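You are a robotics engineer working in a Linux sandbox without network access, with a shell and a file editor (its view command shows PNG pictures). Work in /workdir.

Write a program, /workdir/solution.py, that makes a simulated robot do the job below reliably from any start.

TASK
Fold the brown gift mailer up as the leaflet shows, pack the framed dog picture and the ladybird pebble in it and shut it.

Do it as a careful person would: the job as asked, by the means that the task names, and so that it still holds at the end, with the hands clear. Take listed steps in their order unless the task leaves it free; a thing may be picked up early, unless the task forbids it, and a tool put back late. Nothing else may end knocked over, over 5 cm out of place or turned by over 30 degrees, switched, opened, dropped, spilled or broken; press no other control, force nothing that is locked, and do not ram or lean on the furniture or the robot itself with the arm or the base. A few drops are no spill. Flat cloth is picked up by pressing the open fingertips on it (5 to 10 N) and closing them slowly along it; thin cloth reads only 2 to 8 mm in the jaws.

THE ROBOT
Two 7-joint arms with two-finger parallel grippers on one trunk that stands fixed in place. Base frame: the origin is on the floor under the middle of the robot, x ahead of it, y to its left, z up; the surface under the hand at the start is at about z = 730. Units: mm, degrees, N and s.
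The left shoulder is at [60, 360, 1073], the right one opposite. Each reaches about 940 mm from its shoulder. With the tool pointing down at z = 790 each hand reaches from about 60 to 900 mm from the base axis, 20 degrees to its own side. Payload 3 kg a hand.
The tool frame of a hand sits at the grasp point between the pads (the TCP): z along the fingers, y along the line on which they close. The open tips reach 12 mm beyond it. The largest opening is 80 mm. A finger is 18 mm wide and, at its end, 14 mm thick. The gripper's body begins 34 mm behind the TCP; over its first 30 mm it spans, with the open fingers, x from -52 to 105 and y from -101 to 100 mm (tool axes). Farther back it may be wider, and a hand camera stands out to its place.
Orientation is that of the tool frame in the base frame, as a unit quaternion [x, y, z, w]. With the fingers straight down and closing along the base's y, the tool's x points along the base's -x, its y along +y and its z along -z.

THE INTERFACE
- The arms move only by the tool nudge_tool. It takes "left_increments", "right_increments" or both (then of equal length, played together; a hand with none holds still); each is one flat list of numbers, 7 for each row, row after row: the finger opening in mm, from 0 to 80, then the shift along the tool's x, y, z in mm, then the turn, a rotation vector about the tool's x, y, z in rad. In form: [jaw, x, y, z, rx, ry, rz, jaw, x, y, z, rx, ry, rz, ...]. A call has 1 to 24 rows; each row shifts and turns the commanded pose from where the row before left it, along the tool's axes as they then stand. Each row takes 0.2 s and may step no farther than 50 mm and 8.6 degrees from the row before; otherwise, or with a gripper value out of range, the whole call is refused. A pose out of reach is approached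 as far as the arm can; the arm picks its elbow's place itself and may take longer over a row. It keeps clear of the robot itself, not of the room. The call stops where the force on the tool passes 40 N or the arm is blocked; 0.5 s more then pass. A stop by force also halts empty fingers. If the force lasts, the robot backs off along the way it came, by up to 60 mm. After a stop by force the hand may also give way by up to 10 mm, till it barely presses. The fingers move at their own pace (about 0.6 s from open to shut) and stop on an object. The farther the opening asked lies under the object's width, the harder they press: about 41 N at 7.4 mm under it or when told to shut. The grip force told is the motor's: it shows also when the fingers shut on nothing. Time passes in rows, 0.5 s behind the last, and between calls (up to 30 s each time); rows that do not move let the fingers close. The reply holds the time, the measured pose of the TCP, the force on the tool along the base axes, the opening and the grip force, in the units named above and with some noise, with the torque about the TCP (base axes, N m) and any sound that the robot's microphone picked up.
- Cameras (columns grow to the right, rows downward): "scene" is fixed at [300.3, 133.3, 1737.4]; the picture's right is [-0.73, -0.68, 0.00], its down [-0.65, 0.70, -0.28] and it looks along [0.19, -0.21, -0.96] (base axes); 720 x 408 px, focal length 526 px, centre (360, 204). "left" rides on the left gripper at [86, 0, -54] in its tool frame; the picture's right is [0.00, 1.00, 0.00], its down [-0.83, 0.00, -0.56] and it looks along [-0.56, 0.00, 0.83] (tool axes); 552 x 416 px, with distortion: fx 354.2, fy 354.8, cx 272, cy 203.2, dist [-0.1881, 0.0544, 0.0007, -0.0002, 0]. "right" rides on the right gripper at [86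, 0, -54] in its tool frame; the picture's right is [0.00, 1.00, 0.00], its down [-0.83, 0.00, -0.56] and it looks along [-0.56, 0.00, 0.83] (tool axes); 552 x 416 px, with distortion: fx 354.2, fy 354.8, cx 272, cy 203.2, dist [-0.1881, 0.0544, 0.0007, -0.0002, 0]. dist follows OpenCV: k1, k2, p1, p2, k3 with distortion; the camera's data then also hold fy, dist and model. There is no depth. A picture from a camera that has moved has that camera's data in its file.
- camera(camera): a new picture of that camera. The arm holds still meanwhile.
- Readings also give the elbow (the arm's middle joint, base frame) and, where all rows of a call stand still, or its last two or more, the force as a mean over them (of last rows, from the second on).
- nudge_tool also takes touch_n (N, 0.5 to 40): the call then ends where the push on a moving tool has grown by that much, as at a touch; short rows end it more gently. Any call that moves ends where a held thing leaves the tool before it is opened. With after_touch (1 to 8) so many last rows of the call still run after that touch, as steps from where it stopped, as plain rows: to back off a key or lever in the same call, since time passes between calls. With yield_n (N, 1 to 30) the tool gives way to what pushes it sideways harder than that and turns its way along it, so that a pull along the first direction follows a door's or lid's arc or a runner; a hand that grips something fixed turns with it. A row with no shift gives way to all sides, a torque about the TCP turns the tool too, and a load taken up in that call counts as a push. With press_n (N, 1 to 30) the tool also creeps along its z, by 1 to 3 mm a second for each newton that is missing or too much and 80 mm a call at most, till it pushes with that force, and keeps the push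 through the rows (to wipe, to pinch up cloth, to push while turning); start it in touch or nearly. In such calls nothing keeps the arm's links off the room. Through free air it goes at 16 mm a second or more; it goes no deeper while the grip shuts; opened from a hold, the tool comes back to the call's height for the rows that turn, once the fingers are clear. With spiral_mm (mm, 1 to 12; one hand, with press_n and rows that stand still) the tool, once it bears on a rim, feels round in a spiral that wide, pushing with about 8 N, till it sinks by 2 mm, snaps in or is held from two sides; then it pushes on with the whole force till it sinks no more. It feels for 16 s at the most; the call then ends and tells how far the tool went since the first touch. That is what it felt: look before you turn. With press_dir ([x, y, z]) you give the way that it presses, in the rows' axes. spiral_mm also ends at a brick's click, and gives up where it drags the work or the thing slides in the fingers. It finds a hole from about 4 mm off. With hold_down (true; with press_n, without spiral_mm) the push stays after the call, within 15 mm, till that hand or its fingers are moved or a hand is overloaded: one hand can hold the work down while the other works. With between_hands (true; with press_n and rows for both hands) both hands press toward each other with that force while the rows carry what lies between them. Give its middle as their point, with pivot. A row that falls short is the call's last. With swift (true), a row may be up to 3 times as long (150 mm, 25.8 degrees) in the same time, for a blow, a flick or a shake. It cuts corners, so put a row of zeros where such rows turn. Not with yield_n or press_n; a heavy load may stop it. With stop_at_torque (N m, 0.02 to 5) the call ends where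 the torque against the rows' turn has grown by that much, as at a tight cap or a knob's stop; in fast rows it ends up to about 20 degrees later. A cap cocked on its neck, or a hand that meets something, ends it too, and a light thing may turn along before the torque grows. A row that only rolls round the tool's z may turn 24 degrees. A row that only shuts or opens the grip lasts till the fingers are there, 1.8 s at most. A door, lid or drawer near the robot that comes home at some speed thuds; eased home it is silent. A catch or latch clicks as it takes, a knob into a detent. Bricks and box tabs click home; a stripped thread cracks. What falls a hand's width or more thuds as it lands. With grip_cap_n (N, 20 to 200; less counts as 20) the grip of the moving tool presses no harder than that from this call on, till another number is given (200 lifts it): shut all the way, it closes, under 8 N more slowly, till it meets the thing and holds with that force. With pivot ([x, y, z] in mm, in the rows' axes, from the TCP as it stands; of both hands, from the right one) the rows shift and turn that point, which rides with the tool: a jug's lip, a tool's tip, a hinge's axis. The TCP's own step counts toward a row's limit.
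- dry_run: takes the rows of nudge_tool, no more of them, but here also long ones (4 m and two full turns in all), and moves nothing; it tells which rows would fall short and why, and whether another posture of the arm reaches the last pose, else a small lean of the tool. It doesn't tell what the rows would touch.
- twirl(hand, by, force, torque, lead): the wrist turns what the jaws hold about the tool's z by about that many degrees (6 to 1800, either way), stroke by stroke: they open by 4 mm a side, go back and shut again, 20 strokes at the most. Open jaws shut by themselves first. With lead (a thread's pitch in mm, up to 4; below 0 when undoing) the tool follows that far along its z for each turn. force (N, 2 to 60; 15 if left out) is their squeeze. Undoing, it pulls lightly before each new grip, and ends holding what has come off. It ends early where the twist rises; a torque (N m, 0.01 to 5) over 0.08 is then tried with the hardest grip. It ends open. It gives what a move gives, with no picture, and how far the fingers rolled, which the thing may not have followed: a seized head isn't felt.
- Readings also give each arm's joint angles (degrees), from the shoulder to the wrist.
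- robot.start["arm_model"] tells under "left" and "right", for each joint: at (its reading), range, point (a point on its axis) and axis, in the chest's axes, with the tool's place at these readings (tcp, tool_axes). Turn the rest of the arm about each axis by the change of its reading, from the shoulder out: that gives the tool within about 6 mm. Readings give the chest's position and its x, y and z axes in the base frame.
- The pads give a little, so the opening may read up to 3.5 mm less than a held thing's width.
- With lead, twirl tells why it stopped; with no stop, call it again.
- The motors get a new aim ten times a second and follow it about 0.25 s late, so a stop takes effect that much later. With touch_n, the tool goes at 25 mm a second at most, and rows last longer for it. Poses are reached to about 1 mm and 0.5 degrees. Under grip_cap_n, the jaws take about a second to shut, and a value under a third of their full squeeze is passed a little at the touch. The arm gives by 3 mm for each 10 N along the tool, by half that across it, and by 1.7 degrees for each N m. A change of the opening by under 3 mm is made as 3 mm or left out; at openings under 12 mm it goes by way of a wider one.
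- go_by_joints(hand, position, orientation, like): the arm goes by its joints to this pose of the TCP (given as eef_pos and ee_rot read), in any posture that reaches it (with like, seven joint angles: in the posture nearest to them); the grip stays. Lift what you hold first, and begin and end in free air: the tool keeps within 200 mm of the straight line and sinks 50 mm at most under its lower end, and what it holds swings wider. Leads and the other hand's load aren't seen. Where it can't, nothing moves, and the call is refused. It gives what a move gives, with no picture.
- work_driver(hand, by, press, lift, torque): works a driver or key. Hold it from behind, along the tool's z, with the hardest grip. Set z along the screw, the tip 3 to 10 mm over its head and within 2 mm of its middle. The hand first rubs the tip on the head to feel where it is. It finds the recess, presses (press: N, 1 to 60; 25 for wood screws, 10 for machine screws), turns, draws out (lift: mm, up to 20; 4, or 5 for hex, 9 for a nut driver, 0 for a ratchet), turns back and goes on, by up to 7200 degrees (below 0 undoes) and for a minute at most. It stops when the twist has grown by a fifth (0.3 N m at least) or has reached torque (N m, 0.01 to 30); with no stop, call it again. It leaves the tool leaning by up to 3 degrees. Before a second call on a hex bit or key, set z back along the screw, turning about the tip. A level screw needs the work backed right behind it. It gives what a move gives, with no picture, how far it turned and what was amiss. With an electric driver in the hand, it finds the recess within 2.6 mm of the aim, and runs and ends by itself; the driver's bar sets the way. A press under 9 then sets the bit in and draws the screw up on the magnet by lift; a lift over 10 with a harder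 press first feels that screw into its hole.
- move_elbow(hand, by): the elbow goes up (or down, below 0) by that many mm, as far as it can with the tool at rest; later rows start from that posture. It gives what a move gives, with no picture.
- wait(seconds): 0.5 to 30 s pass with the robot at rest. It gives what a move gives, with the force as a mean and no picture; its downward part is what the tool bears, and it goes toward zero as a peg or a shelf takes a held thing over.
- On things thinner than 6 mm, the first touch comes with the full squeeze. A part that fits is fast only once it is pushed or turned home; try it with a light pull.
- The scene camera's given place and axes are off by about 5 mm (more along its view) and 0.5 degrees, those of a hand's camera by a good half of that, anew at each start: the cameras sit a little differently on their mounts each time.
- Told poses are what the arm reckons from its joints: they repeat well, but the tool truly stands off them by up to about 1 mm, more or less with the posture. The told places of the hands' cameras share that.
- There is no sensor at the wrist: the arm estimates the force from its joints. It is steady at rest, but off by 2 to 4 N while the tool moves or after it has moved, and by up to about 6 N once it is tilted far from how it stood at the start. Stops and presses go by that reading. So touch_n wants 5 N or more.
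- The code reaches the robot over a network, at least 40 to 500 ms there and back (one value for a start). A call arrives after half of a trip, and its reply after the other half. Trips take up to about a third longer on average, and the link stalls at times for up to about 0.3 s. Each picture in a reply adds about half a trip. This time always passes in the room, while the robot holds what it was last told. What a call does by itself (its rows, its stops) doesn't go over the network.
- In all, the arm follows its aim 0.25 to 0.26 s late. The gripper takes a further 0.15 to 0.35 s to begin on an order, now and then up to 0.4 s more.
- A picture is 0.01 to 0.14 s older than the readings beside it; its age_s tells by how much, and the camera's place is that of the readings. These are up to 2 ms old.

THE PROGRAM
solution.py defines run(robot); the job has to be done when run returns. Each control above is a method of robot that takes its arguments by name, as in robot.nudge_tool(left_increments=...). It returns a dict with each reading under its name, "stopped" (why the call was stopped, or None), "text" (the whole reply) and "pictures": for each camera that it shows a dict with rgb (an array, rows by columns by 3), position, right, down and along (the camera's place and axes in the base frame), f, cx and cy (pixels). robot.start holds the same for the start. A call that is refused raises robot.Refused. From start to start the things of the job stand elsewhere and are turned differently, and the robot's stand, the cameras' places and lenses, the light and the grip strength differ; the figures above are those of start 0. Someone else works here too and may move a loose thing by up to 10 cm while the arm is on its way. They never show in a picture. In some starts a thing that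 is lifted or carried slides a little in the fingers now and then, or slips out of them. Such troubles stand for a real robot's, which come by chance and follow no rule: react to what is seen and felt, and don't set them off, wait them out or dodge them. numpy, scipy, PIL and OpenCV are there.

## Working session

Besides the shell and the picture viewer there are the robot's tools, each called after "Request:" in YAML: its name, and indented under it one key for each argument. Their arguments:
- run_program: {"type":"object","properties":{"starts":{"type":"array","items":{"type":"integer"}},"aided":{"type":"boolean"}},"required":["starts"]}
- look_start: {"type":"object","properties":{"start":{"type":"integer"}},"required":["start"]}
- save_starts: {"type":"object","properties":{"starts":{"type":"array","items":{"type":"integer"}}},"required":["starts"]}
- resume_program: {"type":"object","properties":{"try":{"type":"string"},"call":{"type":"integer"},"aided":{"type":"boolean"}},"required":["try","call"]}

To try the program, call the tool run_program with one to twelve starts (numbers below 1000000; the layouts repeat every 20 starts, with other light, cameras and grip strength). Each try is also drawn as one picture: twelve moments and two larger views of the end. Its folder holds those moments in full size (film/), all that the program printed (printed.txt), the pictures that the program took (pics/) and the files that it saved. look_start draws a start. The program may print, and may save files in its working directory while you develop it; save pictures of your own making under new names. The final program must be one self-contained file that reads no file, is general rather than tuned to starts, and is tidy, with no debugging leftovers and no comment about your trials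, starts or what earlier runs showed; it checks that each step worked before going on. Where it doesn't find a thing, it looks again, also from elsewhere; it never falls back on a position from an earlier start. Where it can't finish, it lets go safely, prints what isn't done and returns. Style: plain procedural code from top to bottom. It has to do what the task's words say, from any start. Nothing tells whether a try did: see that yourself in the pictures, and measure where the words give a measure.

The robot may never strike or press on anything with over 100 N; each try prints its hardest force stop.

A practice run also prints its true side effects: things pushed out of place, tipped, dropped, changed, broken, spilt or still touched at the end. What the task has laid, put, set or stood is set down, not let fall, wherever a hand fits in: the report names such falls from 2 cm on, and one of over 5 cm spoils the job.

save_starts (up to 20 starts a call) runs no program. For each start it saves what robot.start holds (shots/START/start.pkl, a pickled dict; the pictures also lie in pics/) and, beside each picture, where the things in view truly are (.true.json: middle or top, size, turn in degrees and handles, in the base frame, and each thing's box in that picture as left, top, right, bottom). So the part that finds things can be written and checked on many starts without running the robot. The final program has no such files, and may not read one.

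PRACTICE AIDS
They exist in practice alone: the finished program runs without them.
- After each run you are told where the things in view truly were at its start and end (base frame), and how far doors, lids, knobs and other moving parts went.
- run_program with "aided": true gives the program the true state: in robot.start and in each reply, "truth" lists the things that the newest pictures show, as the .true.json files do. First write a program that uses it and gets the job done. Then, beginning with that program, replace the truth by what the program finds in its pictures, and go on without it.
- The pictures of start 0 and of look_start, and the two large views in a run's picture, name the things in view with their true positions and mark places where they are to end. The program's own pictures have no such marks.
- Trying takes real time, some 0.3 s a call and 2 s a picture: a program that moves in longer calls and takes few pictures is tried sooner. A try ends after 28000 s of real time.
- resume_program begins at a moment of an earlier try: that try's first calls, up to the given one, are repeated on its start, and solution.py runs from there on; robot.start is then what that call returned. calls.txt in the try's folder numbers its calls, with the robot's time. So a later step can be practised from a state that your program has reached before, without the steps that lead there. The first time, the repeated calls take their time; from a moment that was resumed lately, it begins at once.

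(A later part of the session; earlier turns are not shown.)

View /workdir/tmp/m.png

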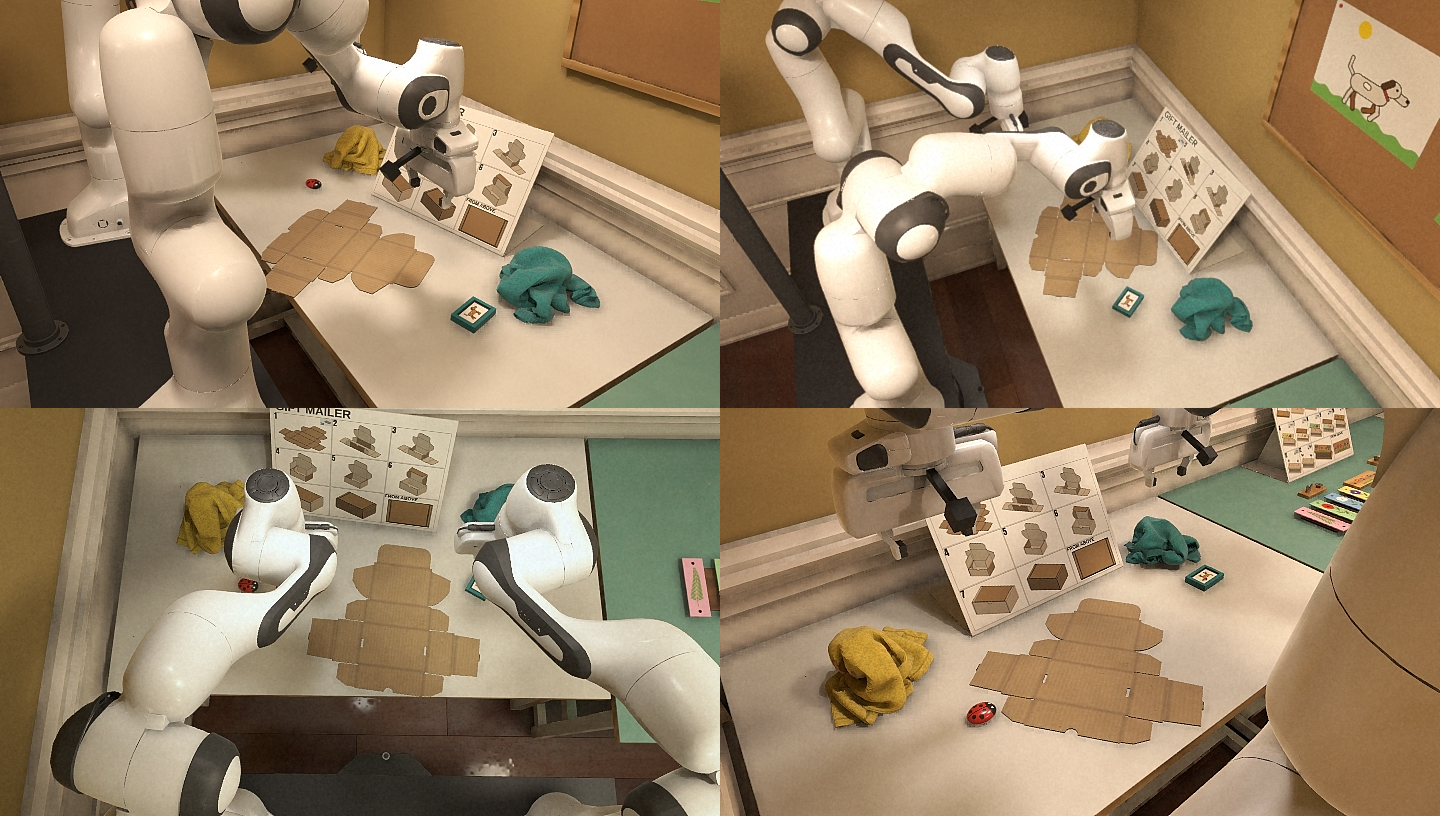

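```bash
cd /workdir/dev; ls; cat a_lib.py
```

```text
a_lib.py
c_fold.py
d_side.py
fake.py
fam.py
kin.py
mk.sh
model.py
old
r1.py
r2.py
t1.py
t2.py
t3.py
t4.py
t5.py
vis.py
z_dev.py
import re

import cv2
import numpy as np
from scipy.spatial.transform import Rotation

TABLE = 730.0
HAND = {1: 'right', -1: 'left'}
U, V, W = np.eye(3)
S = {}

# Joint angles from which each kind of step stays clear of the joints' ends and of the other arm.
POSTURE = {
    'side': (20, 0, 10, 155, 0, 25, 30),
    'wall': (20, 15, 10, 155, -30, -10, -25),
}


class Trouble(Exception):
    """A step did not go as it should."""


# ---------------------------------------------------------------- geometry

def unit(v):
    v = np.asarray(v, float)
    return v / np.linalg.norm(v)


def turn(axis, deg):
    return Rotation.from_rotvec(unit(axis) * np.radians(deg)).as_matrix()


def mix(a, b, deg):
    """The direction that lies deg degrees from a toward b."""
    return np.cos(np.radians(deg)) * a + np.sin(np.radians(deg)) * b


def axes(z, x):
    """Tool axes with the fingers along z and the camera toward x."""
    z = unit(z)
    x = unit(x - z * np.dot(x, z))
    return np.column_stack([x, np.cross(z, x), z])


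def down(toward=U, deg=0):
    """Finger direction of a hand whose wrist leans deg degrees toward a side."""
    return -mix(W, toward, deg)


def set_box(x, y, yaw):
    S['box'] = np.array([x, y, yaw], float)


def box_frame():
    x, y, yaw = S['box']
    return np.array([x, y, TABLE]), turn(W, yaw)


def to_box(p):
    origin, frame = box_frame()
    return frame.T @ (p - origin)


def tip(point, z, x, jaw, pace=45, spot=(0, 0)):
    """Waypoint that puts a spot of the fingertips' end plane at a point of the box frame."""
    origin, frame = box_frame()
    R = frame @ axes(z, x)
    return origin + frame @ np.asarray(point, float) - R @ [spot[0], spot[1], 12], R, jaw, pace


def against(point, normal, z, x, jaw, pace, finger):
    """Waypoint at which the finger on the side `finger` touches a face with this outward normal."""
    R = axes(z, x)
    lean_x, lean_y = np.clip(-4 * (normal @ R[:, :2]), -1, 1)
    middle = np.sign(finger @ R[:, 1]) * (jaw / 2 + 7)
    return tip(point, z, x, jaw, pace, (8 * lean_x, middle + 7 * lean_y))


# ---------------------------------------------------------------- moving

def take(reply):
    S['reply'] = reply
    return reply


def pose(s):
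    reply = S['reply']
    return np.array(reply[HAND[s] + '_eef_pos'], float), Rotation.from_quat(reply[HAND[s] + '_ee_rot']).as_matrix()


def tip_place(s):
    p, R = pose(s)
    return to_box(p + 12 * R[:, 2])


def lag(s):
    """How far a hand stands off its aim, along the box's axes."""
    return box_frame()[1].T @ (pose(s)[0] - S['aim'][s][0])


def opening(s):
    return S['reply'][HAND[s] + '_opening']


def rest(s):
    """Take the measured pose of a hand as its aim."""
    S['aim'][s] = pose(s) + (S['aim'][s][2],)


def shifted(s, by=(0, 0, 0), pace=45, jaw=None):
    """Waypoint at the hand's present aim, shifted along the box's axes."""
    p, R, now = S['aim'][s]
    return p + box_frame()[1] @ np.asarray(by, float), R, now if jaw is None else jaw, pace


def cut(s, way):
    """Cut a list of waypoints into one pose for each row."""
    p, R, _ = S['aim'][s]
    poses = []
    for p1, R1, jaw, pace in way:
        spin = Rotation.from_matrix(R.T @ R1).as_rotvec()
        n = max(np.linalg.norm(p1 - p) / pace, np.degrees(np.linalg.norm(spin)) / np.clip(pace, 3, 8.3))
        n = max(1, int(np.ceil(n - 1e-6)))
        poses += [(p + (p1 - p) * i / n, R @ Rotation.from_rotvec(spin * i / n).as_matrix(), jaw) for i in range(1, n + 1)]
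        p, R = p1, R1
    return poses


def rows(s, poses):
    p, R, _ = S['aim'][s]
    flat = []
    for p1, R1, jaw in poses:
        flat += [jaw, *(R.T @ (p1 - p)), *Rotation.from_matrix(R.T @ R1).as_rotvec()]
        p, R = p1, R1
    return [float(value) for value in flat]


def go(ways, carrying=False, **options):
    """Play the waypoints of one hand or both; a stop or a missed end is trouble."""
    plan = {s: cut(s, way) for s, way in ways.items()}
    n = max(len(poses) for poses in plan.values())
    plan = {s: (poses + poses[-1:] * n)[:n] for s, poses in plan.items()}
    for first in range(0, n, 24):
        part = {s: poses[first:first + 24] for s, poses in plan.items()}
        reply = take(S['robot'].nudge_tool(**{HAND[s] + '_increments': rows(s, part[s]) for s in part}, **options))
        S['heard'] += reply['text']
        S['aim'].update({s: part[s][-1] for s in part})
        stop = reply['stopped']
        if stop or any(np.linalg.norm(lag(s)) > 16 for s in part):
            aims = dict(S['aim'])
            for s in HAND:
                rest(s)
            if carrying or 'left the tool' not in str(stop):
                raise Trouble(stop or 'a hand fell short')
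            row = re.search(r'row (\d+)', stop)
            done = min(first + (int(row.group(1)) if row else 24), n) - 1
            return go({s: [p + (45,) for p in (plan[s][done:] if s in plan else [aims[s]])] for s in HAND}, **options)


def ready(s, waypoint, posture):
    """Go by the joints to a waypoint in free air, so that the arm starts a step from a known posture."""
    p, R = waypoint[:2]
    try:
        take(S['robot'].go_by_joints(hand=HAND[s], position=p.tolist(), orientation=Rotation.from_matrix(R).as_quat().tolist(),
                                     like=list(POSTURE[posture])))
        rest(s)
    except S['robot'].Refused:
        pass
    if np.linalg.norm(pose(s)[0] - p) > 10:
        go({s: [waypoint]})


def pause(seconds):
    take(S['robot'].wait(seconds=seconds))


def begin(robot):
    S.update(robot=robot, reply=robot.start, heard='')
    S['aim'] = {s: pose(s) + (float(np.clip(opening(s), 0, 80)),) for s in HAND}
```

```bash
cd /workdir/dev; cat c_fold.py d_side.py z_dev.py r1.py mk.sh
```

```text
# ---------------------------------------------------------------- folding
# Box frame: origin under the middle of the base, u to the right, v toward the lid, w up.

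def park(s):
    """Waypoints straight up and then to the hand's own side."""
    p, R, jaw = S['aim'][s]
    upright = axes(-W, -U)
    return [(np.array([p[0], p[1], max(p[2], TABLE + 150)]), R, jaw, 30),
            (np.array([450, -s * 300, TABLE + 240]), upright, jaw, 45)]


def press(s, point, z, x, jaw):
    """Waypoints that set both fingertips on flat card and press on it with about 20 N."""
    R = axes(z, x)
    low = (8 * np.sign(-R[2, 0]) if abs(R[2, 0]) > 0.05 else 0, 0)
    return [tip(point + w * W, z, x, jaw, pace, low) for w, pace in ((90, 45), (12, 25), (5, 5), (-5.5, 2))]


def lift_edge(s, hinge, out, length, x, jaw, squeeze, tilt, overlap):
    """Feel for the edge of a flat flap; return the waypoints that raise it by the finger's friction."""
    def finger(reach, w, pace, lean=-2):
        return against(hinge + reach * out + w * W, out, down(out, lean), x, jaw, pace, -out)

    go({s: [finger(length - 30, 60, 45), finger(length - 30, 14, 20)]})
    rest(s)
    go({s: [finger(length - 30, 6, 4), finger(length - 30, 0, 1.5)]})
    rep(s, 'top')
    floor = lag(s)[2] - 3
    go({s: [finger(length - 30, floor + 8, 5), finger(length + 8, floor + 8, 14), finger(length + 8, floor + 3, 3),
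            finger(length + 6, floor + 0.7, 1.5), finger(length - 3, floor + 0.7, 1.5)]})
    rep(s, 'edge')
    edge = lag(s) @ out - 3
    print('  floor %.1f edge %.1f' % (floor, edge))
    way = [finger(length + edge - 0.5 * squeeze, floor - 0.6, 2)]
    for a in (0, 1, 3, 7, 12, *range(18, 79, 6)):
        w = length * np.sin(np.radians(a))
        lean = np.interp(w, [15, 40], [-2, tilt])
        push = np.interp(a + lean, [-2, 13, 44, 72], [0.8, 1, 0.85, 0]) * squeeze
        depth = np.interp(a + lean, [40, 72], [0, overlap])
        reach = edge + length * np.cos(np.radians(a)) - push - depth * np.sin(np.radians(lean))
        way.append(finger(reach, floor - 0.3 + w - depth, 23, lean))
    return way


def sweep(hinge, flat, up, radius, angles, z, x, jaw, finger, pace=23):
    """Waypoints that push a flap round its hinge, from the direction flat toward up."""
    normals = [mix(flat, up, a - 90) for a in angles]
    return [against(hinge + radius * mix(flat, up, a) + 1.5 * n, n, z, x, jaw, pace, finger) for a, n in zip(angles, normals)]


def fold_front(s):
    z = down(V, 30)
    go({-s: press(-s, -s * 35 * U + 30 * V, z, -V, 70)[:1],
        s: [against((s * 50, -95, 100), -V, -W, s * U, 60, 45, V)]})
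    go({-s: press(-s, -s * 35 * U + 30 * V, z, -V, 70)})
    rep(-s, 'hold')
    hinge = s * 50 * U - 51.5 * V
    way = lift_edge(s, hinge, -V, 59, s * U, 60, 5, 12, 10)
    way += sweep(hinge + 1.5 * W, -V, W, 48, (90, 100, 110, 120, 128, 134), down(-V, 12), s * U, 60, V)
    go({s: way})
    rep(s, 'over'); truth()
    pause(12)
    go({s: [shifted(s, (0, -20, 25), 12), shifted(s, (0, -45, 50), 20), shifted(s, (0, -45, 110))]})
    go({-s: park(-s)})
    truth()


def pinch(s, jaw=0, pace=45, up=0, lean=0, back=0, u=45):
    """Waypoint with the jaws astride the upright front wall, which is raised by up and leans forward."""
    z = down(-V, lean)
    return tip(s * u * U + (back - 51.5) * V + (1.5 + up) * W - 22.5 * z, z, s * U, jaw, pace)


def on_tuck(s, crease, a, jaw=0, pace=50, aside=0):
    """Waypoint with the jaws astride the side of the tuck flap, the lid rising at a degrees from the back crease."""
    along = mix(V, W, min(a, 105))
    z = -mix(s * U, along, 30)
    ahead = mix(V, W, min(a, 105) + 90) * (jaw / 2 if a > 105 else 0)
    return tip(crease + 180 * mix(V, W, a) + ahead + s * 52 * U + (12 - aside) * z, z, -along, jaw, pace)


def fold_back(s):
    front, back = -51.5 * V + 1.5 * W, 51.5 * V + 1.5 * W
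    tilts = np.linspace(-19, 22, 16)
    creases = [211 * V + w * W - 180 * mix(V, W, t) for t, w in zip(tilts, np.linspace(146, 107.5, 16))]
    edges = [crease - 103 * mix(V, W, t) - front for crease, t in zip(creases, tilts)]
    carry = [pinch(-s, 0, 50, edge[2], lean, edge[1]) for edge, lean in zip(edges, np.linspace(25, 12, 16))]
    go({s: [on_tuck(s, creases[0], tilts[0], 80, 45, 70)]})
    go({-s: [carry[0][:3] + (15,)]})
    pause(2)
    truth('lifted', cams=('scene', HAND[s]))
    go({s: [on_tuck(s, creases[0], tilts[0], 80, 15), on_tuck(s, creases[0], tilts[0])]})
    rep(s, 'tuck')
    go({-s: carry[1:] + [pinch(-s, 60, lean=12)], s: [on_tuck(s, crease, t) for crease, t in zip(creases[1:], tilts[1:])]})
    truth('rests'); rep(s)
    z = down(-V, 10)
    tilts = np.linspace(22, 0, 10)
    hold = [tip(front - s * 45 * U + 46 * mix(V, W, t) + 1.5 * W, z, -V, 70, 50, (8, 0)) for t in tilts]
    creases = [front + 103 * mix(V, W, t) for t in tilts]
    go({-s: [pinch(-s, 60, 20, 80, 12), tip((-s * 45, -9, 100), z, -V, 70), tip((-s * 45, -9, 30), z, -V, 70, 15)]})
    go({-s: hold + press(-s, -s * 45 * U - 5.5 * V, z, -V, 70)[3:],
        s: [on_tuck(s, crease, np.degrees(np.arcsin((107.5 - crease[2]) / 180))) for crease in creases]})
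    truth('held'); jq(); rep(s)
    go({s: [on_tuck(s, back, a) for a in range(40, 76, 5)]})
    truth('75'); rep(s)
    go({s: [on_tuck(s, back, a) for a in range(70, 39, -5)]})
    hold = press(-s, -s * 175 * U, down(-s * U, 20), -s * U, 60)
    go({-s: [shifted(-s, (0, -10, 90), 25)] + hold})
    truth('40')
    go({s: [on_tuck(s, back, a) for a in range(45, 106, 5)] + [on_tuck(s, back, a, 30) for a in range(110, 126, 5)]}); truth(); rep(s)
    for end in (135, 145):
        go({s: [on_tuck(s, back, a, 30) for a in range(end - 5, end + 1, 5)]})
        rep(s, 'over'); truth()
    jq(); pause(12); truth()
    go({s: [on_tuck(s, back, a, 30) for a in range(140, 79, -5)] + [on_tuck(s, back, 80, 80)]})
    go({s: [on_tuck(s, back, 80, 80, 20, 70)]})
    truth()


def on_front(s, jaw=0, pace=45, wall=80, lift=0):
    """Waypoint with the jaws astride the front wall near its end, the hand leaning out of the other's way."""
    up = mix(-V, W, wall)
    return tip(s * 62 * U - 51.5 * V + (1.5 + lift) * W + 31 * up, -mix(up, s * U, 20), s * U, jaw, pace)


def above(waypoint, by, pace=45):
    """A waypoint shifted along the box's axes."""
    return (waypoint[0] + box_frame()[1] @ np.asarray(by, float), waypoint[1], waypoint[2], pace)


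def hold_front(s, wall):
    ready(s, above(on_front(s, 44, 45, wall, 110), (s * 40, -30, 0)), 'wall')
    print('  t', S['reply']['time']); jq()
    go({s: [on_front(s, 44, 25, wall, 40)]})
    rest(s)
    go({s: [on_front(s, 44, 15, wall), on_front(s, 0, 45, wall)]})
    go({s: [on_front(s, 0, 2, wall, -4)]})
    rep(s, 'hold')


def drop_front(s, wall):
    go({s: [on_front(s, 0, 3, wall), on_front(s, 44, 45, wall), on_front(s, 44, 45, wall), on_front(s, 44, 20, wall, 70),
            tip((s * 210, -20, 190), -W, -V, 44)]})


def round_ear(s, end, fold, wall, height, z, x, jaw, finger):
    """Waypoint at which a finger pushes an ear of the front (end -1) or back (end 1) wall round its crease."""
    up, inward = mix(end * V, W, wall), mix(end * V, W, wall + 90)
    return sweep(s * 80 * U + end * 51.5 * V + 1.5 * W + height * up, s * U, inward, 37, [fold], z, x, jaw, finger, 14)[0]


def back_ear_1(s, fold):
    jaw = np.interp(fold, [0, 60], [56, 14])
    return round_ear(s, 1, fold, 80 + 8 * np.cos(np.radians(fold)), 19, down(s * U, 50), W, jaw, V)


def back_ear_2(s, fold):
    z = down(-V, np.interp(fold, [45, 100], [14, 14]))
    return round_ear(s, 1, fold, 80 + 13 * np.cos(np.radians(fold)), 30, z, -V, 80, -s * U)


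def fold_ears(s):
    way = [round_ear(s, -1, fold, 80, 24, -W, -V, 80, -s * U) for fold in range(-40, 161, 20)]
    ready(s, above(way[0], 130 * W), 'side')
    print('  t', S['reply']['time']); jq()
    go({s: [above(way[0], 90 * W), above(way[0], 30 * W)]})
    rest(s)
    go({s: way})
    pause(3)
    truth('front', cams=('scene', HAND[s]))
    go({s: [shifted(s, (0, 18, 8), 10), shifted(s, (0, 18, 70), 25), shifted(s, (s * 80, 0, 110))]})
    way = [back_ear_1(s, fold) for fold in range(-36, 97, 12)]
    go({s: [above(way[0], (s * 70, -30, 70)), above(way[0], (s * 45, 0, 5), 30)]})
    rest(s)
    go({s: way})
    pause(3)
    truth('back1', cams=('scene', HAND[s]))
    go({s: [shifted(s, (s * 80, 0, 10), 20), shifted(s, (s * 110, -10, 70))]})
    way = [back_ear_2(s, fold) for fold in range(40, 161, 12)]
    go({s: [tip((s * 220, 10, 80), -W, -V, 80), above(way[0], (s * 30, 0, 5), 30)]})
    rest(s)
    truth('set', cams=('scene', HAND[s]))
    go({s: way})
    pause(3)
    truth('back2', cams=('scene', HAND[s])); jq()
    go({s: [shifted(s, (0, -22, 12), 10), shifted(s, (0, -35, 70), 25), tip((s * 190, -10, 150), -W, -V, 80)]})
    truth(cams=('scene', HAND[s]))


def under_side(s, a, pace=23):
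    """Waypoint with the outer finger's pad under the end of the side panel, raised by a degrees."""
    z = down(s * U, np.interp(a, [50, 85], [33, 5]))
    return sweep(s * 83 * U - 5 * V + 1.5 * W, s * U, W, 113, [a], z, -V, np.interp(a, [25, 55], [80, 20]), s * U, pace)[0]


def behind_side(s, a):
    """Waypoint with the inner finger's back against the end of the side panel, raised by a degrees."""
    z = down(s * U, np.interp(a, [45, 85], [20, 0]))
    return against(s * 83 * U - 3 * V + 1.5 * W + 125.5 * mix(s * U, W, a) + 11 * z, s * U, z, -V, 80, 23, -s * U)


def over_side(s, fold, jaw):
    """Waypoint with the inner finger on the inner wall, which is folded over the upright outer wall."""
    crease = s * 83 * U - 3 * V + 60.5 * W + 7 * mix(W, -s * U, fold / 2)
    radius = 42 + 6 * np.clip(4 * np.cos(np.radians(fold)), -1, 1)
    return sweep(crease, W, -s * U, radius, [fold], -W, -V, jaw, -s * U, 8)[0]


def right_back(s):
    """Push the back wall upright again by the top of the lid."""
    way = sweep(s * 45 * U + 51.5 * V + 1.5 * W, V, W, 174, range(54, 95, 5), -W, -V, 0, U)
    go({s: [shifted(s, (0, 0, 240 - tip_place(s)[2])), tip((s * 90, 170, 240), -W, -V, 0), above(way[0], (0, 15, 20))] + way
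        + [way[-1], way[-4], above(way[-5], (0, 10, 70), 25), tip((s * 240, 20, 240), -W, -V, 80)]})


def astride_side(s, jaw, w, pace=4):
    """Waypoint with the jaws astride the side wall, the outer finger at its outer face."""
    return tip((s * (84.7 - jaw / 2), -3, w), -W, -V, jaw, pace)


def raise_side(s, wall, lift):
    first = under_side(s, 6)
    ready(s, above(first, (s * 25, 0, 110)), 'side')
    go({-s: [on_front(-s, 0, 12, wall, lift)], s: [above(first, (s * 25, 0, 70)), above(first, (s * 25, 0, 10), 25)]})
    rest(s)
    truth('lifted', cams=('scene', HAND[s]))
    go({s: [above(first, (s * 12, 0, 0), 6), under_side(s, 6, 6)]})
    go({-s: [on_front(-s, 0, 12, wall, 10), on_front(-s, 0, 3, wall, -4)]})
    truth('down', cams=('scene', HAND[s])); rep(-s)
    go({s: [under_side(s, a) for a in (*range(10, 89, 6), *range(80, 31, -8))] + [above(under_side(s, 32), (s * 30, 0, -5), 15)]})
    go({-s: [on_front(-s, 0, 3, 90, -4)]})


def close_side(s):
    first = behind_side(s, 34)
    go({s: [above(first, (s * 40, 0, 100)), above(first, (s * 40, 0, 0), 25)]})
    rest(s)
    truth('set', cams=('scene', HAND[s]))
    way = [behind_side(s, a) for a in range(34, 91, 8)] + [over_side(s, fold, 80) for fold in range(10, 121, 10)]
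    way += [over_side(s, 120, jaw) for jaw in (70, 60, 50, 42, 42)]
    way += [astride_side(s, jaw, w) for jaw, w in ((39, 35), (36, 25), (32, 21), (32, 21))]
    go({s: way})
    truth('in', cams=('scene', HAND[s]))
    go({s: [astride_side(s, jaw, w, 0.5) for jaw, w in ((26, 22), (20, 23.5), (16, 25), (12.5, 26.5), (9.4, 28))]})
    truth('flat', cams=(HAND[s],)); rep(s)
    S['heard'] = ''
    for jaw in (9.4, 9.2, 9.7, 9.0, 9.4):
        go({s: [astride_side(s, 13, 19.5, 2)] * 2 + [astride_side(s, jaw, 19.5)] * 5 + [astride_side(s, jaw, 10, 1.5)] * 4})
        truth(str(jaw), cams=(HAND[s],)); rep(s)
        if 'click' in S['heard']:
            break
    else:
        raise Trouble('the tab of the %s side did not click into its slot' % HAND[s])
    go({s: [astride_side(s, 9.4, 19.5, 3)] + [tip((s * 80, -3, 20), -W, -V, 40)] * 2
        + [tip((s * 80, -3, 90), -W, -V, 40, 15), tip((s * 190, -10, 150), -W, -V, 80)]})
    truth(cams=('scene', HAND[s]))


np.set_printoptions(precision=1, suppress=True, linewidth=160)
def truth(tag='', show=True, cams=('scene',)):
    seen={}
    for c in cams:
        r=S['robot'].camera(camera=c)
        t=r.get('truth') or []
        if isinstance(t,dict): t=t.get('things',t)
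        for x in t: seen[x['name']]=x
    if show:
        m=seen.get('brown gift mailer')
        print(' ',tag,'T', (m['centre'],m['yaw'],m['tilt']) if m else None, ' '.join('%s=%.0f'%(n[18:].replace('left ','L').replace('right ','R').replace(' wall','').replace(' ',''),x['now']) for n,x in sorted(seen.items()) if 'now' in x and abs(x['now'])>1.5))
    return seen
def box_from_truth(cams=('scene',)):
    m=truth('',False,cams)['brown gift mailer']; set_box(m['centre'][0],m['centre'][1],m['yaw'])
def rep(s,tag=''):
    f=box_frame()[1].T@np.array(S['reply'][HAND[s]+'_ft_force'])
    print(' ',tag,HAND[s][0],'tip',tip_place(s),'lag',box_frame()[1].T@(S['aim'][s][0]-pose(s)[0]),'F',f,'open',opening(s),S['reply'][HAND[s]+'_grasp_force'])
def run(robot):
    begin(robot)
    try: test(robot)
    except Trouble as e:
        import traceback
        print('TROUBLE',e,[f'{f.name}:{f.lineno}' for f in traceback.extract_tb(e.__traceback__)][1:-1])
        print([l[-260:] for l in S['reply']['text'].split('\n') if 'short' in l or 'reach' in l or 'other arm' in l][:2])
        for s in HAND: rep(s); print(S['reply'][HAND[s]+'_joint angles'])
        truth()
def jq(): print('  q',*[np.round(S['reply'][HAND[s]+'_joint angles']).astype(int) for s in (-1,1)])

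def heard():
    h=[l[:150] for l in S['heard'].split('\n') if any(k in l.lower() for k in ('click','sound','heard','microphone'))]; S['heard']=''
    if h: print('   H',h)
def test(robot):
    set_box(408,0,-90)
    go({-1:[shifted(-1,(0,0,4),4),shifted(-1,(0,0,4),4,44),shifted(-1,(0,0,4),4,44),shifted(-1,(0,0,65),20,44),tip((-210,-20,190),-W,-V,44)],
        1:[tip((220,-20,190),-W,-V,44)]})
    jq(); print('  t',S['reply']['time'])
    hold_front(1,80)
    fold_ears(-1)
    raise_side(-1,80,60)
    right_back(-1)
    close_side(-1)
    drop_front(1,90); jq()
    hold_front(-1,88)
    raise_side(1,88,40)
    close_side(1)
    jq(); print('  t',S['reply']['time'])
#!/bin/bash
cd /workdir/dev; cat "$@" > ../solution.py
```

```bash
cd /workdir/dev; cat fake.py model.py kin.py fam.py vis.py
```

```text
"""Kinematic stand-in: python3 fake.py START  (runs ../solution.py, reports conflicts)."""
import os, sys, json, pickle, numpy as np, io, contextlib
from kin import *
import model
class Fake:
    class Refused(Exception): pass
    def __init__(s,start,mailer=None):
        s.start=pickle.load(open(f'/workdir/shots/{start}/start.pkl','rb'))
        s.q={h:np.array(s.start[h+'_joint angles']) for h in ('left','right')}
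        if os.environ.get('Q'):
            v=np.array(os.environ['Q'].split(),float); s.q={'left':v[:7],'right':v[7:]}
        s.jaw={'left':80.,'right':80.}
        s.cmd={h:fk(h,s.q[h])[:2] for h in s.q}
        seen={}
        for c in ('scene','left','right'):
            for t in json.load(open(f'/workdir/shots/{start}/pics/000_{c}.true.json'))['things']: seen[t['name']]=t
        if mailer: seen['brown gift mailer'].update(centre=[mailer[0],mailer[1],731],yaw=mailer[2])
        if os.environ.get('FROM'):
            d=json.load(open(os.environ['FROM']))
        s.truth=list(seen.values()); s.n=0; s.G=None; s.extra=None; s.start={**s.start,**{k:v for k,v in s.reply().items() if k!='pictures'}}
    def reply(s):
        r={'stopped':None,'text':'heard: click','truth':s.truth,'pictures':{},'time':0}
        for h in s.q:
            p,R=fk(h,s.q[h])[:2]
            r.update({h+'_eef_pos':list(p),h+'_ee_rot':list(Rot.from_matrix(R).as_quat()),h+'_ft_force':[0,0,0],h+'_opening':s.jaw[h],h+'_joint angles':list(s.q[h]),h+'_grasp_force':0})
        return r
    def nudge_tool(s,left_increments=None,right_increments=None,**kw):
        s.n+=1
        inc={h:np.reshape(v,(-1,7)) for h,v in (('left',left_increments),('right',right_increments)) if v is not None}
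        n=len(next(iter(inc.values()))); worst={}
        def low(k,v,i,x=''):
            if k not in worst or v<worst[k][0]: worst[k]=(v,i+1,x)
        for i in range(n):
            for h,a in inc.items():
                p,R=s.cmd[h]; row=a[i]
                assert np.linalg.norm(row[1:4])<=50 and np.linalg.norm(row[4:])<=np.radians(8.6)
                s.cmd[h]=(p+R@row[1:4],R@Rot.from_rotvec(row[4:]).as_matrix()); s.jaw[h]=row[0]
                s.q[h],e=ik(h,s.q[h],*s.cmd[h]); low(h+' ik',-e*300,i); m=margin(h,s.q[h]); low(h+' joint',m[0],i,m[1])
                p,R=s.cmd[h]; P=hand_points(p,R,s.jaw[h]); body=P[((P-p)@R[:,2])<-30]; low(h+' table',body[:,2].min()-730,i)
            g,gh=arms_gap(s.q,s.jaw); low('arms',g,i); low('hands',gh,i,PARTS[0])
            ang=s.G.get('ANG')
            if ang is not None:
                o,M=s.G['box_frame']()
                for h in s.q:
                    p,R=s.cmd[h]
                    for d,k,part in model.clear(M.T@(p-o),M.T@R,s.jaw[h],ang):
                        if d<8 and part and not part.startswith(('tip','fing')): low(h+' '+part+'/'+k+' pan',d,i)
        lim={'ik':-1,'joint':6,'table':6,'arms':int(os.environ.get('ARMS',50)),'hands':10,'pan':8}
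        bad={k:(round(float(v[0])),)+v[1:] for k,v in worst.items() if v[0]<lim.get(k.split()[-1],2)}
        if bad:
            import traceback
            ln=[f'{f.name}:{f.lineno}' for f in traceback.extract_stack() if f.filename.endswith('solution.py')][:3]
            print('call',s.n,ln,bad,file=sys.stderr)
        return s.reply()
    def go_by_joints(s,hand,position,orientation,like):
        s.n+=1; h=hand; p=np.array(position); R=Rot.from_quat(orientation).as_matrix()
        q,e=nearest(h,like,p,R); q0=s.q[h].copy(); p0=fk(h,q0)[0]; bad={}
        if e>0.003: print('call',s.n,'joints refused',file=sys.stderr); raise s.Refused()
        dev=0; gap=(999,999); low=999; pan=(999,)
        for t in np.linspace(0,1,12):
            s.q[h]=q0+(q-q0)*t; pp,RR=fk(h,s.q[h])[:2]; dev=max(dev,np.linalg.norm(pp-p0-(p-p0)*t))
            gap=np.minimum(gap,arms_gap(s.q,s.jaw)); low=min(low,hand_points(pp,RR,s.jaw[h])[:,2].min()-730)
            if s.G.get('ANG') is not None:
                o,M=s.G['box_frame'](); pan=min(pan,model.clear(M.T@(pp-o),M.T@RR,s.jaw[h],s.G['ANG'])[0])
        s.cmd[h]=(p,R)
        if os.environ.get('V') or gap[0]<50 or gap[1]<25 or low<40 or pan[0]<25: print('call',s.n,'joints',h,q.round().astype(int),'swing',round(np.abs(q-q0).max()),'dev',round(dev),'gap',np.round(gap),'low',round(low),pan,file=sys.stderr)
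        return s.reply()
    def camera(s,camera): return s.reply()
    def wait(s,seconds): return s.reply()
if __name__=='__main__':
    r=Fake(int(sys.argv[1]),[float(x) for x in sys.argv[2:5]] or None)
    G={}; exec(compile(open('/workdir/solution.py').read(),'solution.py','exec'),G); r.G=G
    out=io.StringIO()
    with contextlib.redirect_stdout(out): G["run"](r)
    print(*[l for l in out.getvalue().split("\n") if l.startswith(("  q","TROUBLE"))],sep="\n")
    print('calls',r.n,{h:q.round() for h,q in r.q.items()})
"""Offline mailer panels (mailer frame)."""
import numpy as np, cv2, json
from kin import *
def _rot(a,d): return Rot.from_rotvec(np.array(a,float)*np.radians(d)).as_matrix()
def rectp(u0,u1,v0,v1): return [(u0,v0),(u1,v0),(u1,v1),(u0,v1)]
PAN={'base':(None,None,None,rectp(-83,83,-51.5,51.5)),
 'front':('base',(0,-51.5),(-1,0,0),rectp(-81,81,-110.5,-51.5)),
 'back':('base',(0,51.5),(1,0,0),rectp(-81,81,51.5,110.5)),
 'lid':('back',(0,110.5),(1,0,0),rectp(-72,72,110.5,210)),
 'tuck':('lid',(0,210),(1,0,0),[(-67,210),(67,210),(67,248),(55,261),(-55,261),(-67,248)])}
for s,n in ((1,'R'),(-1,'L')):
    m=lambda P:[(s*u,v) for u,v in P]; ax=(0,-s,0)
    PAN['fear'+n]=('front',(s*80,0),ax,m([(80,-54),(128,-54),(128,-92),(103,-107),(80,-108)]))
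    PAN['bear'+n]=('back',(s*80,0),ax,m([(80,54),(128,54),(128,92),(103,107),(80,108)]))
    PAN['outer'+n]=('base',(s*83,0),ax,m(rectp(83,142,-52.5,52.5)))
    PAN['top'+n]=('outer'+n,(s*142,0),ax,m(rectp(142,149,-50,50)))
    PAN['inner'+n]=('top'+n,(s*149,0),ax,m([(149,-49),(206.5,-46),(206.5,46),(149,49)]))
    PAN['wing'+n]=('lid',(s*72,0),ax,m([(72,112),(100,125),(115,140),(122,155),(122,186),(72,203)]))
def _pts(poly):
    P=np.array(poly,float); out=[seg(a,b,int(np.linalg.norm(a-b)/4)+2) for a,b in zip(P,np.roll(P,-1,0))]
    g=np.stack(np.meshgrid(np.arange(P[:,0].min(),P[:,0].max(),7),np.arange(P[:,1].min(),P[:,1].max(),7)),-1).reshape(-1,2)
    out.append(np.array([q for q in g if cv2.pointPolygonTest(P.astype(np.float32),tuple(q),False)>0]).reshape(-1,2))
    Q=np.vstack(out); return np.c_[Q,np.full(len(Q),1.5)]
PTS={k:_pts(v[3]) for k,v in PAN.items()}
def place(name,ang,P=None):
    P=PTS[name] if P is None else P
    while PAN[name][0]:
        par,o,ax,_=PAN[name]; o=np.array([*o,1.5]); P=(P-o)@_rot(ax,ang.get(name,0)).T+o; name=par
    return P
def clear(p,R,jaw,ang,skip=()):
    """(distance, panel, hand part), sorted; pose in the mailer frame"""
    out=[]
    for k in PAN:
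        D=hand_dist(place(k,ang),p,R,jaw).min(0)-1.5
        for j,d in enumerate(D):
            if (k,NAMES[j]) not in skip and k not in skip: out.append((round(float(d),1),k,NAMES[j]))
    P=hand_points(p,R,jaw); out.append((round(float(P[:,2].min()),1),'table',''))
    return sorted(out)
def layouts():
    L=[]
    for s in range(20):
        seen={}
        for c in ('scene','left','right'):
            for t in json.load(open(f'/workdir/shots/{s}/pics/000_{c}.true.json'))['things']: seen[t['name']]=t
        L.append(seen)
    return L
"""Offline arm kinematics, hand and mailer geometry."""
import numpy as np, pickle
from scipy.spatial.transform import Rotation as Rot
AM=pickle.load(open('/workdir/shots/0/start.pkl','rb'))['arm_model']
CH=np.array([0,0,1073.2])
A={h:{k:np.array(v,float) for k,v in AM[h].items()} for h in AM}
def _r(a,t):
    K=np.array([[0,-a[2],a[1]],[a[2],0,-a[0]],[-a[1],a[0],0]]); return np.eye(3)+np.sin(t)*K+(1-np.cos(t))*K@K
for h in A: A[h]['axis']/=np.linalg.norm(A[h]['axis'],axis=1)[:,None]
def fk(h,q):
    m=A[h]; R=np.eye(3); t=CH.copy(); pts=[]; axs=[]
    for i in range(7):
        p=R@m['point'][i]+t; a=R@m['axis'][i]; pts.append(p); axs.append(a)
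        Ri=_r(a,np.radians(q[i]-m['at'][i])); t=Ri@(t-p)+p; R=Ri@R
    return R@m['tcp']+t, R@m['tool_axes'].T, np.array(pts), np.array(axs)
def ik(h,q,p,R,it=30):
    q=np.array(q,float); lo,hi=A[h]['range'].T
    for k in range(it):
        pc,Rc,pts,axs=fk(h,q)
        e=np.r_[(p-pc)/300,Rot.from_matrix(R@Rc.T).as_rotvec()]
        if np.linalg.norm(e)<2e-4: break
        J=np.vstack([np.cross(axs,pc-pts).T/300,axs.T])
        w=np.ones(7)
        for _ in range(3):
            Jw=J*w; dq=w*(Jw.T@np.linalg.solve(Jw@Jw.T+1e-4*np.eye(6),e))
            qn=q+np.degrees(dq); bad=((qn<lo)|(qn>hi))&(w>0)
            if not bad.any(): break
            w[bad]=0
        s=min(1,0.3/max(1e-9,np.abs(dq).max()))
        q=np.clip(q+np.degrees(dq)*s,lo,hi)
    return q,np.linalg.norm(e)
def margin(h,q):
    lo,hi=A[h]['range'].T; m=np.minimum(q-lo,hi-q); return m.min(),int(m.argmin())+1
def seg(a,b,n): return a+(b-a)*np.linspace(0,1,n)[:,None]
def arm_spheres(h,q):
    p,R,pts,axs=fk(h,q)
    z=R[:,2]; y5=axs[5]*(1 if h=='right' else -1)
    n=np.cross(axs[4],axs[5]); wr=pts[4]+axs[4]*((pts[5]-pts[4])@axs[4]); f=axs[4]*np.sign((wr-pts[3])@axs[4])
    P=[seg(pts[0],pts[3],6),seg(pts[3]-60*axs[3],pts[3]+60*axs[3],3),seg(wr-330*f,wr-200*f,4),seg(wr-190*f+30*y5,wr-110*f+80*y5,3),seg(wr-110*f+80*y5,wr-50*f+85*y5,3),
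       seg(wr-10*y5,wr+80*y5,4),seg(wr,p-207*z,3),seg(p-255*z,p-130*z,4)]
    r=[70,62,58,42,36,52,48,46]
    return np.vstack(P),np.concatenate([[x]*len(y) for x,y in zip(r,P)])
def hand_boxes(jaw):
    j=jaw/2
    B=[((0,0,-52),(23,102,17)),((0,0,-88),(28,101,22)),((-41,0,-63),(11,18,19)),((92,0,-66),(17,15,17)),((57,0,-84),(30,6,12)),((0,0,-180),(43,43,75))]
    for s in (1,-1):
        B+=[((0,s*(j+7),3),(9,7,9)),((0,s*(j+12),-11),(10,8,5)),((0,s*(j+17),-25),(10.5,9.5,10))]
    return np.array([b[0] for b in B],float),np.array([b[1] for b in B],float)
NAMES=['body','body','block','camera','rod','wrist','tip+','fing+','fing+','tip-','fing-','fing-']
def hand_dist(P,p,R,jaw):
    c,s=hand_boxes(jaw); Q=(P-p)@R
    d=np.abs(Q[:,None,:]-c)-s
    D=np.linalg.norm(np.maximum(d,0),axis=2)+np.minimum(d.max(2),0)
    k=5; rr=np.hypot(Q[:,0],Q[:,1])-44; zz=np.abs(Q[:,2]+180)-75
    D[:,k]=np.hypot(np.maximum(rr,0),np.maximum(zz,0))+np.minimum(np.maximum(rr,zz),0)
    return D
def hand_points(p,R,jaw):
    c,s=hand_boxes(jaw); out=[]
    for k,(ci,si) in enumerate(zip(c,s)):
        if k==5:
            t=np.linspace(0,6.28,17); out.append(np.array([[44*np.cos(a),44*np.sin(a),z] for a in t for z in (-110,-140,-180,-220)])); continue
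        g=np.stack(np.meshgrid(*[np.linspace(-x,x,max(2,int(x/7)+1)) for x in si]),-1).reshape(-1,3)
        out.append(ci+g[(np.abs(g)>=si-1e-6).sum(1)>=1])
    return p+np.vstack(out)@R.T
PARTS=['']
def arms_gap(qs,jaws):
    F={h:fk(h,qs[h]) for h in qs}; SP={h:arm_spheres(h,qs[h]) for h in qs}
    a,b=SP['left'],SP['right']
    g=(np.linalg.norm(a[0][:,None]-b[0],axis=2)-a[1][:,None]-b[1]).min()
    for h,o in (('left','right'),('right','left')):
        g=min(g,25+(hand_dist(SP[o][0],F[h][0],F[h][1],jaws[h]).min(1)-SP[o][1]).min())
    D1=hand_dist(hand_points(F['left'][0],F['left'][1],jaws['left']),F['right'][0],F['right'][1],jaws['right']).min(0)
    D2=hand_dist(hand_points(F['right'][0],F['right'][1],jaws['right']),F['left'][0],F['left'][1],jaws['left']).min(0)
    global PARTS; PARTS[0]='L'+NAMES[D2.argmin()]+'-R'+NAMES[D1.argmin()]
    return g,min(D1.min(),D2.min())
def track(h,q,p,R):
    p0,R0=fk(h,q)[:2]; rv=Rot.from_matrix(R0.T@R).as_rotvec()
    n=int(max(np.linalg.norm(p-p0)/45,np.linalg.norm(rv)/0.14))+1
    for i in range(1,n+1): q,e=ik(h,q,p0+(p-p0)*i/n,R0@Rot.from_rotvec(rv*i/n).as_matrix())
    return q,e
def nullvec(h,q):
    pc,Rc,pts,axs=fk(h,q); J=np.vstack([np.cross(axs,pc-pts).T/300,axs.T]); return np.linalg.svd(J)[2][-1]
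def family(h,q,p,R,step=6):
    """postures along the self-motion through q"""
    out=[q]
    for sg in (1,-1):
        c=q.copy(); n0=sg*nullvec(h,q); part=[]
        for _ in range(70):
            n=nullvec(h,c); n*=np.sign(n@n0); n0=n
            c2,e=ik(h,c+step*n,p,R)
            if e>1e-3 or margin(h,c2)[0]<0.5 or np.linalg.norm(c2-c)<1: break
            c=c2; part.append(c)
        out=out+part if sg==1 else part[::-1]+out
    return out
def nearest(h,like,p,R):
    like=np.array(like,float); best=None; rng=np.random.default_rng(0)
    for k in range(6):
        q,e=ik(h,like+(k>0)*rng.normal(0,25,7),p,R,80)
        if e>1e-3: continue
        for _ in range(40):
            n=nullvec(h,q); t=np.clip((like-q)@n,-8,8)
            if abs(t)<0.3: break
            q2,e2=ik(h,q+t*n,p,R)
            if e2>1e-3: break
            q=q2
        if best is None or np.linalg.norm(q-like)<np.linalg.norm(best-like): best=q
        if k>=1 and np.linalg.norm(best-like)<50: break
    return (best,0) if best is not None else (like,1)
"""python3 fam.py 'expr of s' x  -> self-motion families at a waypoint"""
import sys, numpy as np
from kin import *
G={}; exec(open('/workdir/solution.py').read(),G)
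for x in sys.argv[2:]:
    G['set_box'](float(x),0,-90); G['s']=1
    p,R=eval(sys.argv[1],G)[:2]; rng=np.random.default_rng(1); F=[]
    for k in range(30):
        q,e=ik('right',np.array([10,10,10,140,0,30,0.])+rng.normal(0,1,7)*[30,20,30,10,60,30,80],p,R,80)
        if e<1e-3 and margin('right',q)[0]>1 and not any(np.linalg.norm(np.array(f)-q,axis=1).min()<10 for f in F): F.append(family('right',q,p,R))
    for f in F:
        f=[q for q in f if abs(q[0])<100]
        print('x',x)
        for q in f[::max(1,len(f)//7)]: print('  ',q.round().astype(int),'margin %d j%d'%margin('right',q),'elbow',fk('right',q)[2][3].round())
import numpy as np, cv2, json
def load(path):
    c=json.load(open(path.replace('.png','.json')))
    for k in ('position','right','down','along','dist'):
        if k in c: c[k]=np.array(c[k],float)
    c['rgb']=cv2.imread(path)[:,:,::-1].copy()
    return c
def project(c,P):
    d=np.asarray(P,float)-c['position']
    z=d@c['along']; z=np.where(z>1,z,np.nan); x=d@c['right']/z; y=d@c['down']/z
    if 'dist' in c:
        k1,k2,p1,p2,k3=c['dist']; r2=x*x+y*y; g=1+k1*r2+k2*r2*r2+k3*r2**3
        x,y=x*g+2*p1*x*y+p2*(r2+2*x*x), y*g+p1*(r2+2*y*y)+2*p2*x*y
    return np.stack([c['cx']+c['f']*x,c['cy']+c.get('fy',c['f'])*y],-1)
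def rect(c,org,yaw,u0,u1,v0,v1,s,z):
    a=np.radians(yaw); U,V=np.meshgrid(np.arange(u0,u1,1/s),np.arange(v1,v0,-1/s))
    P=np.stack([org[0]+U*np.cos(a)-V*np.sin(a),org[1]+U*np.sin(a)+V*np.cos(a),U*0+z],-1)
    q=np.nan_to_num(project(c,P),nan=-9).astype(np.float32)
    return cv2.remap(c['rgb'],q[...,0],q[...,1],cv2.INTER_CUBIC)
```

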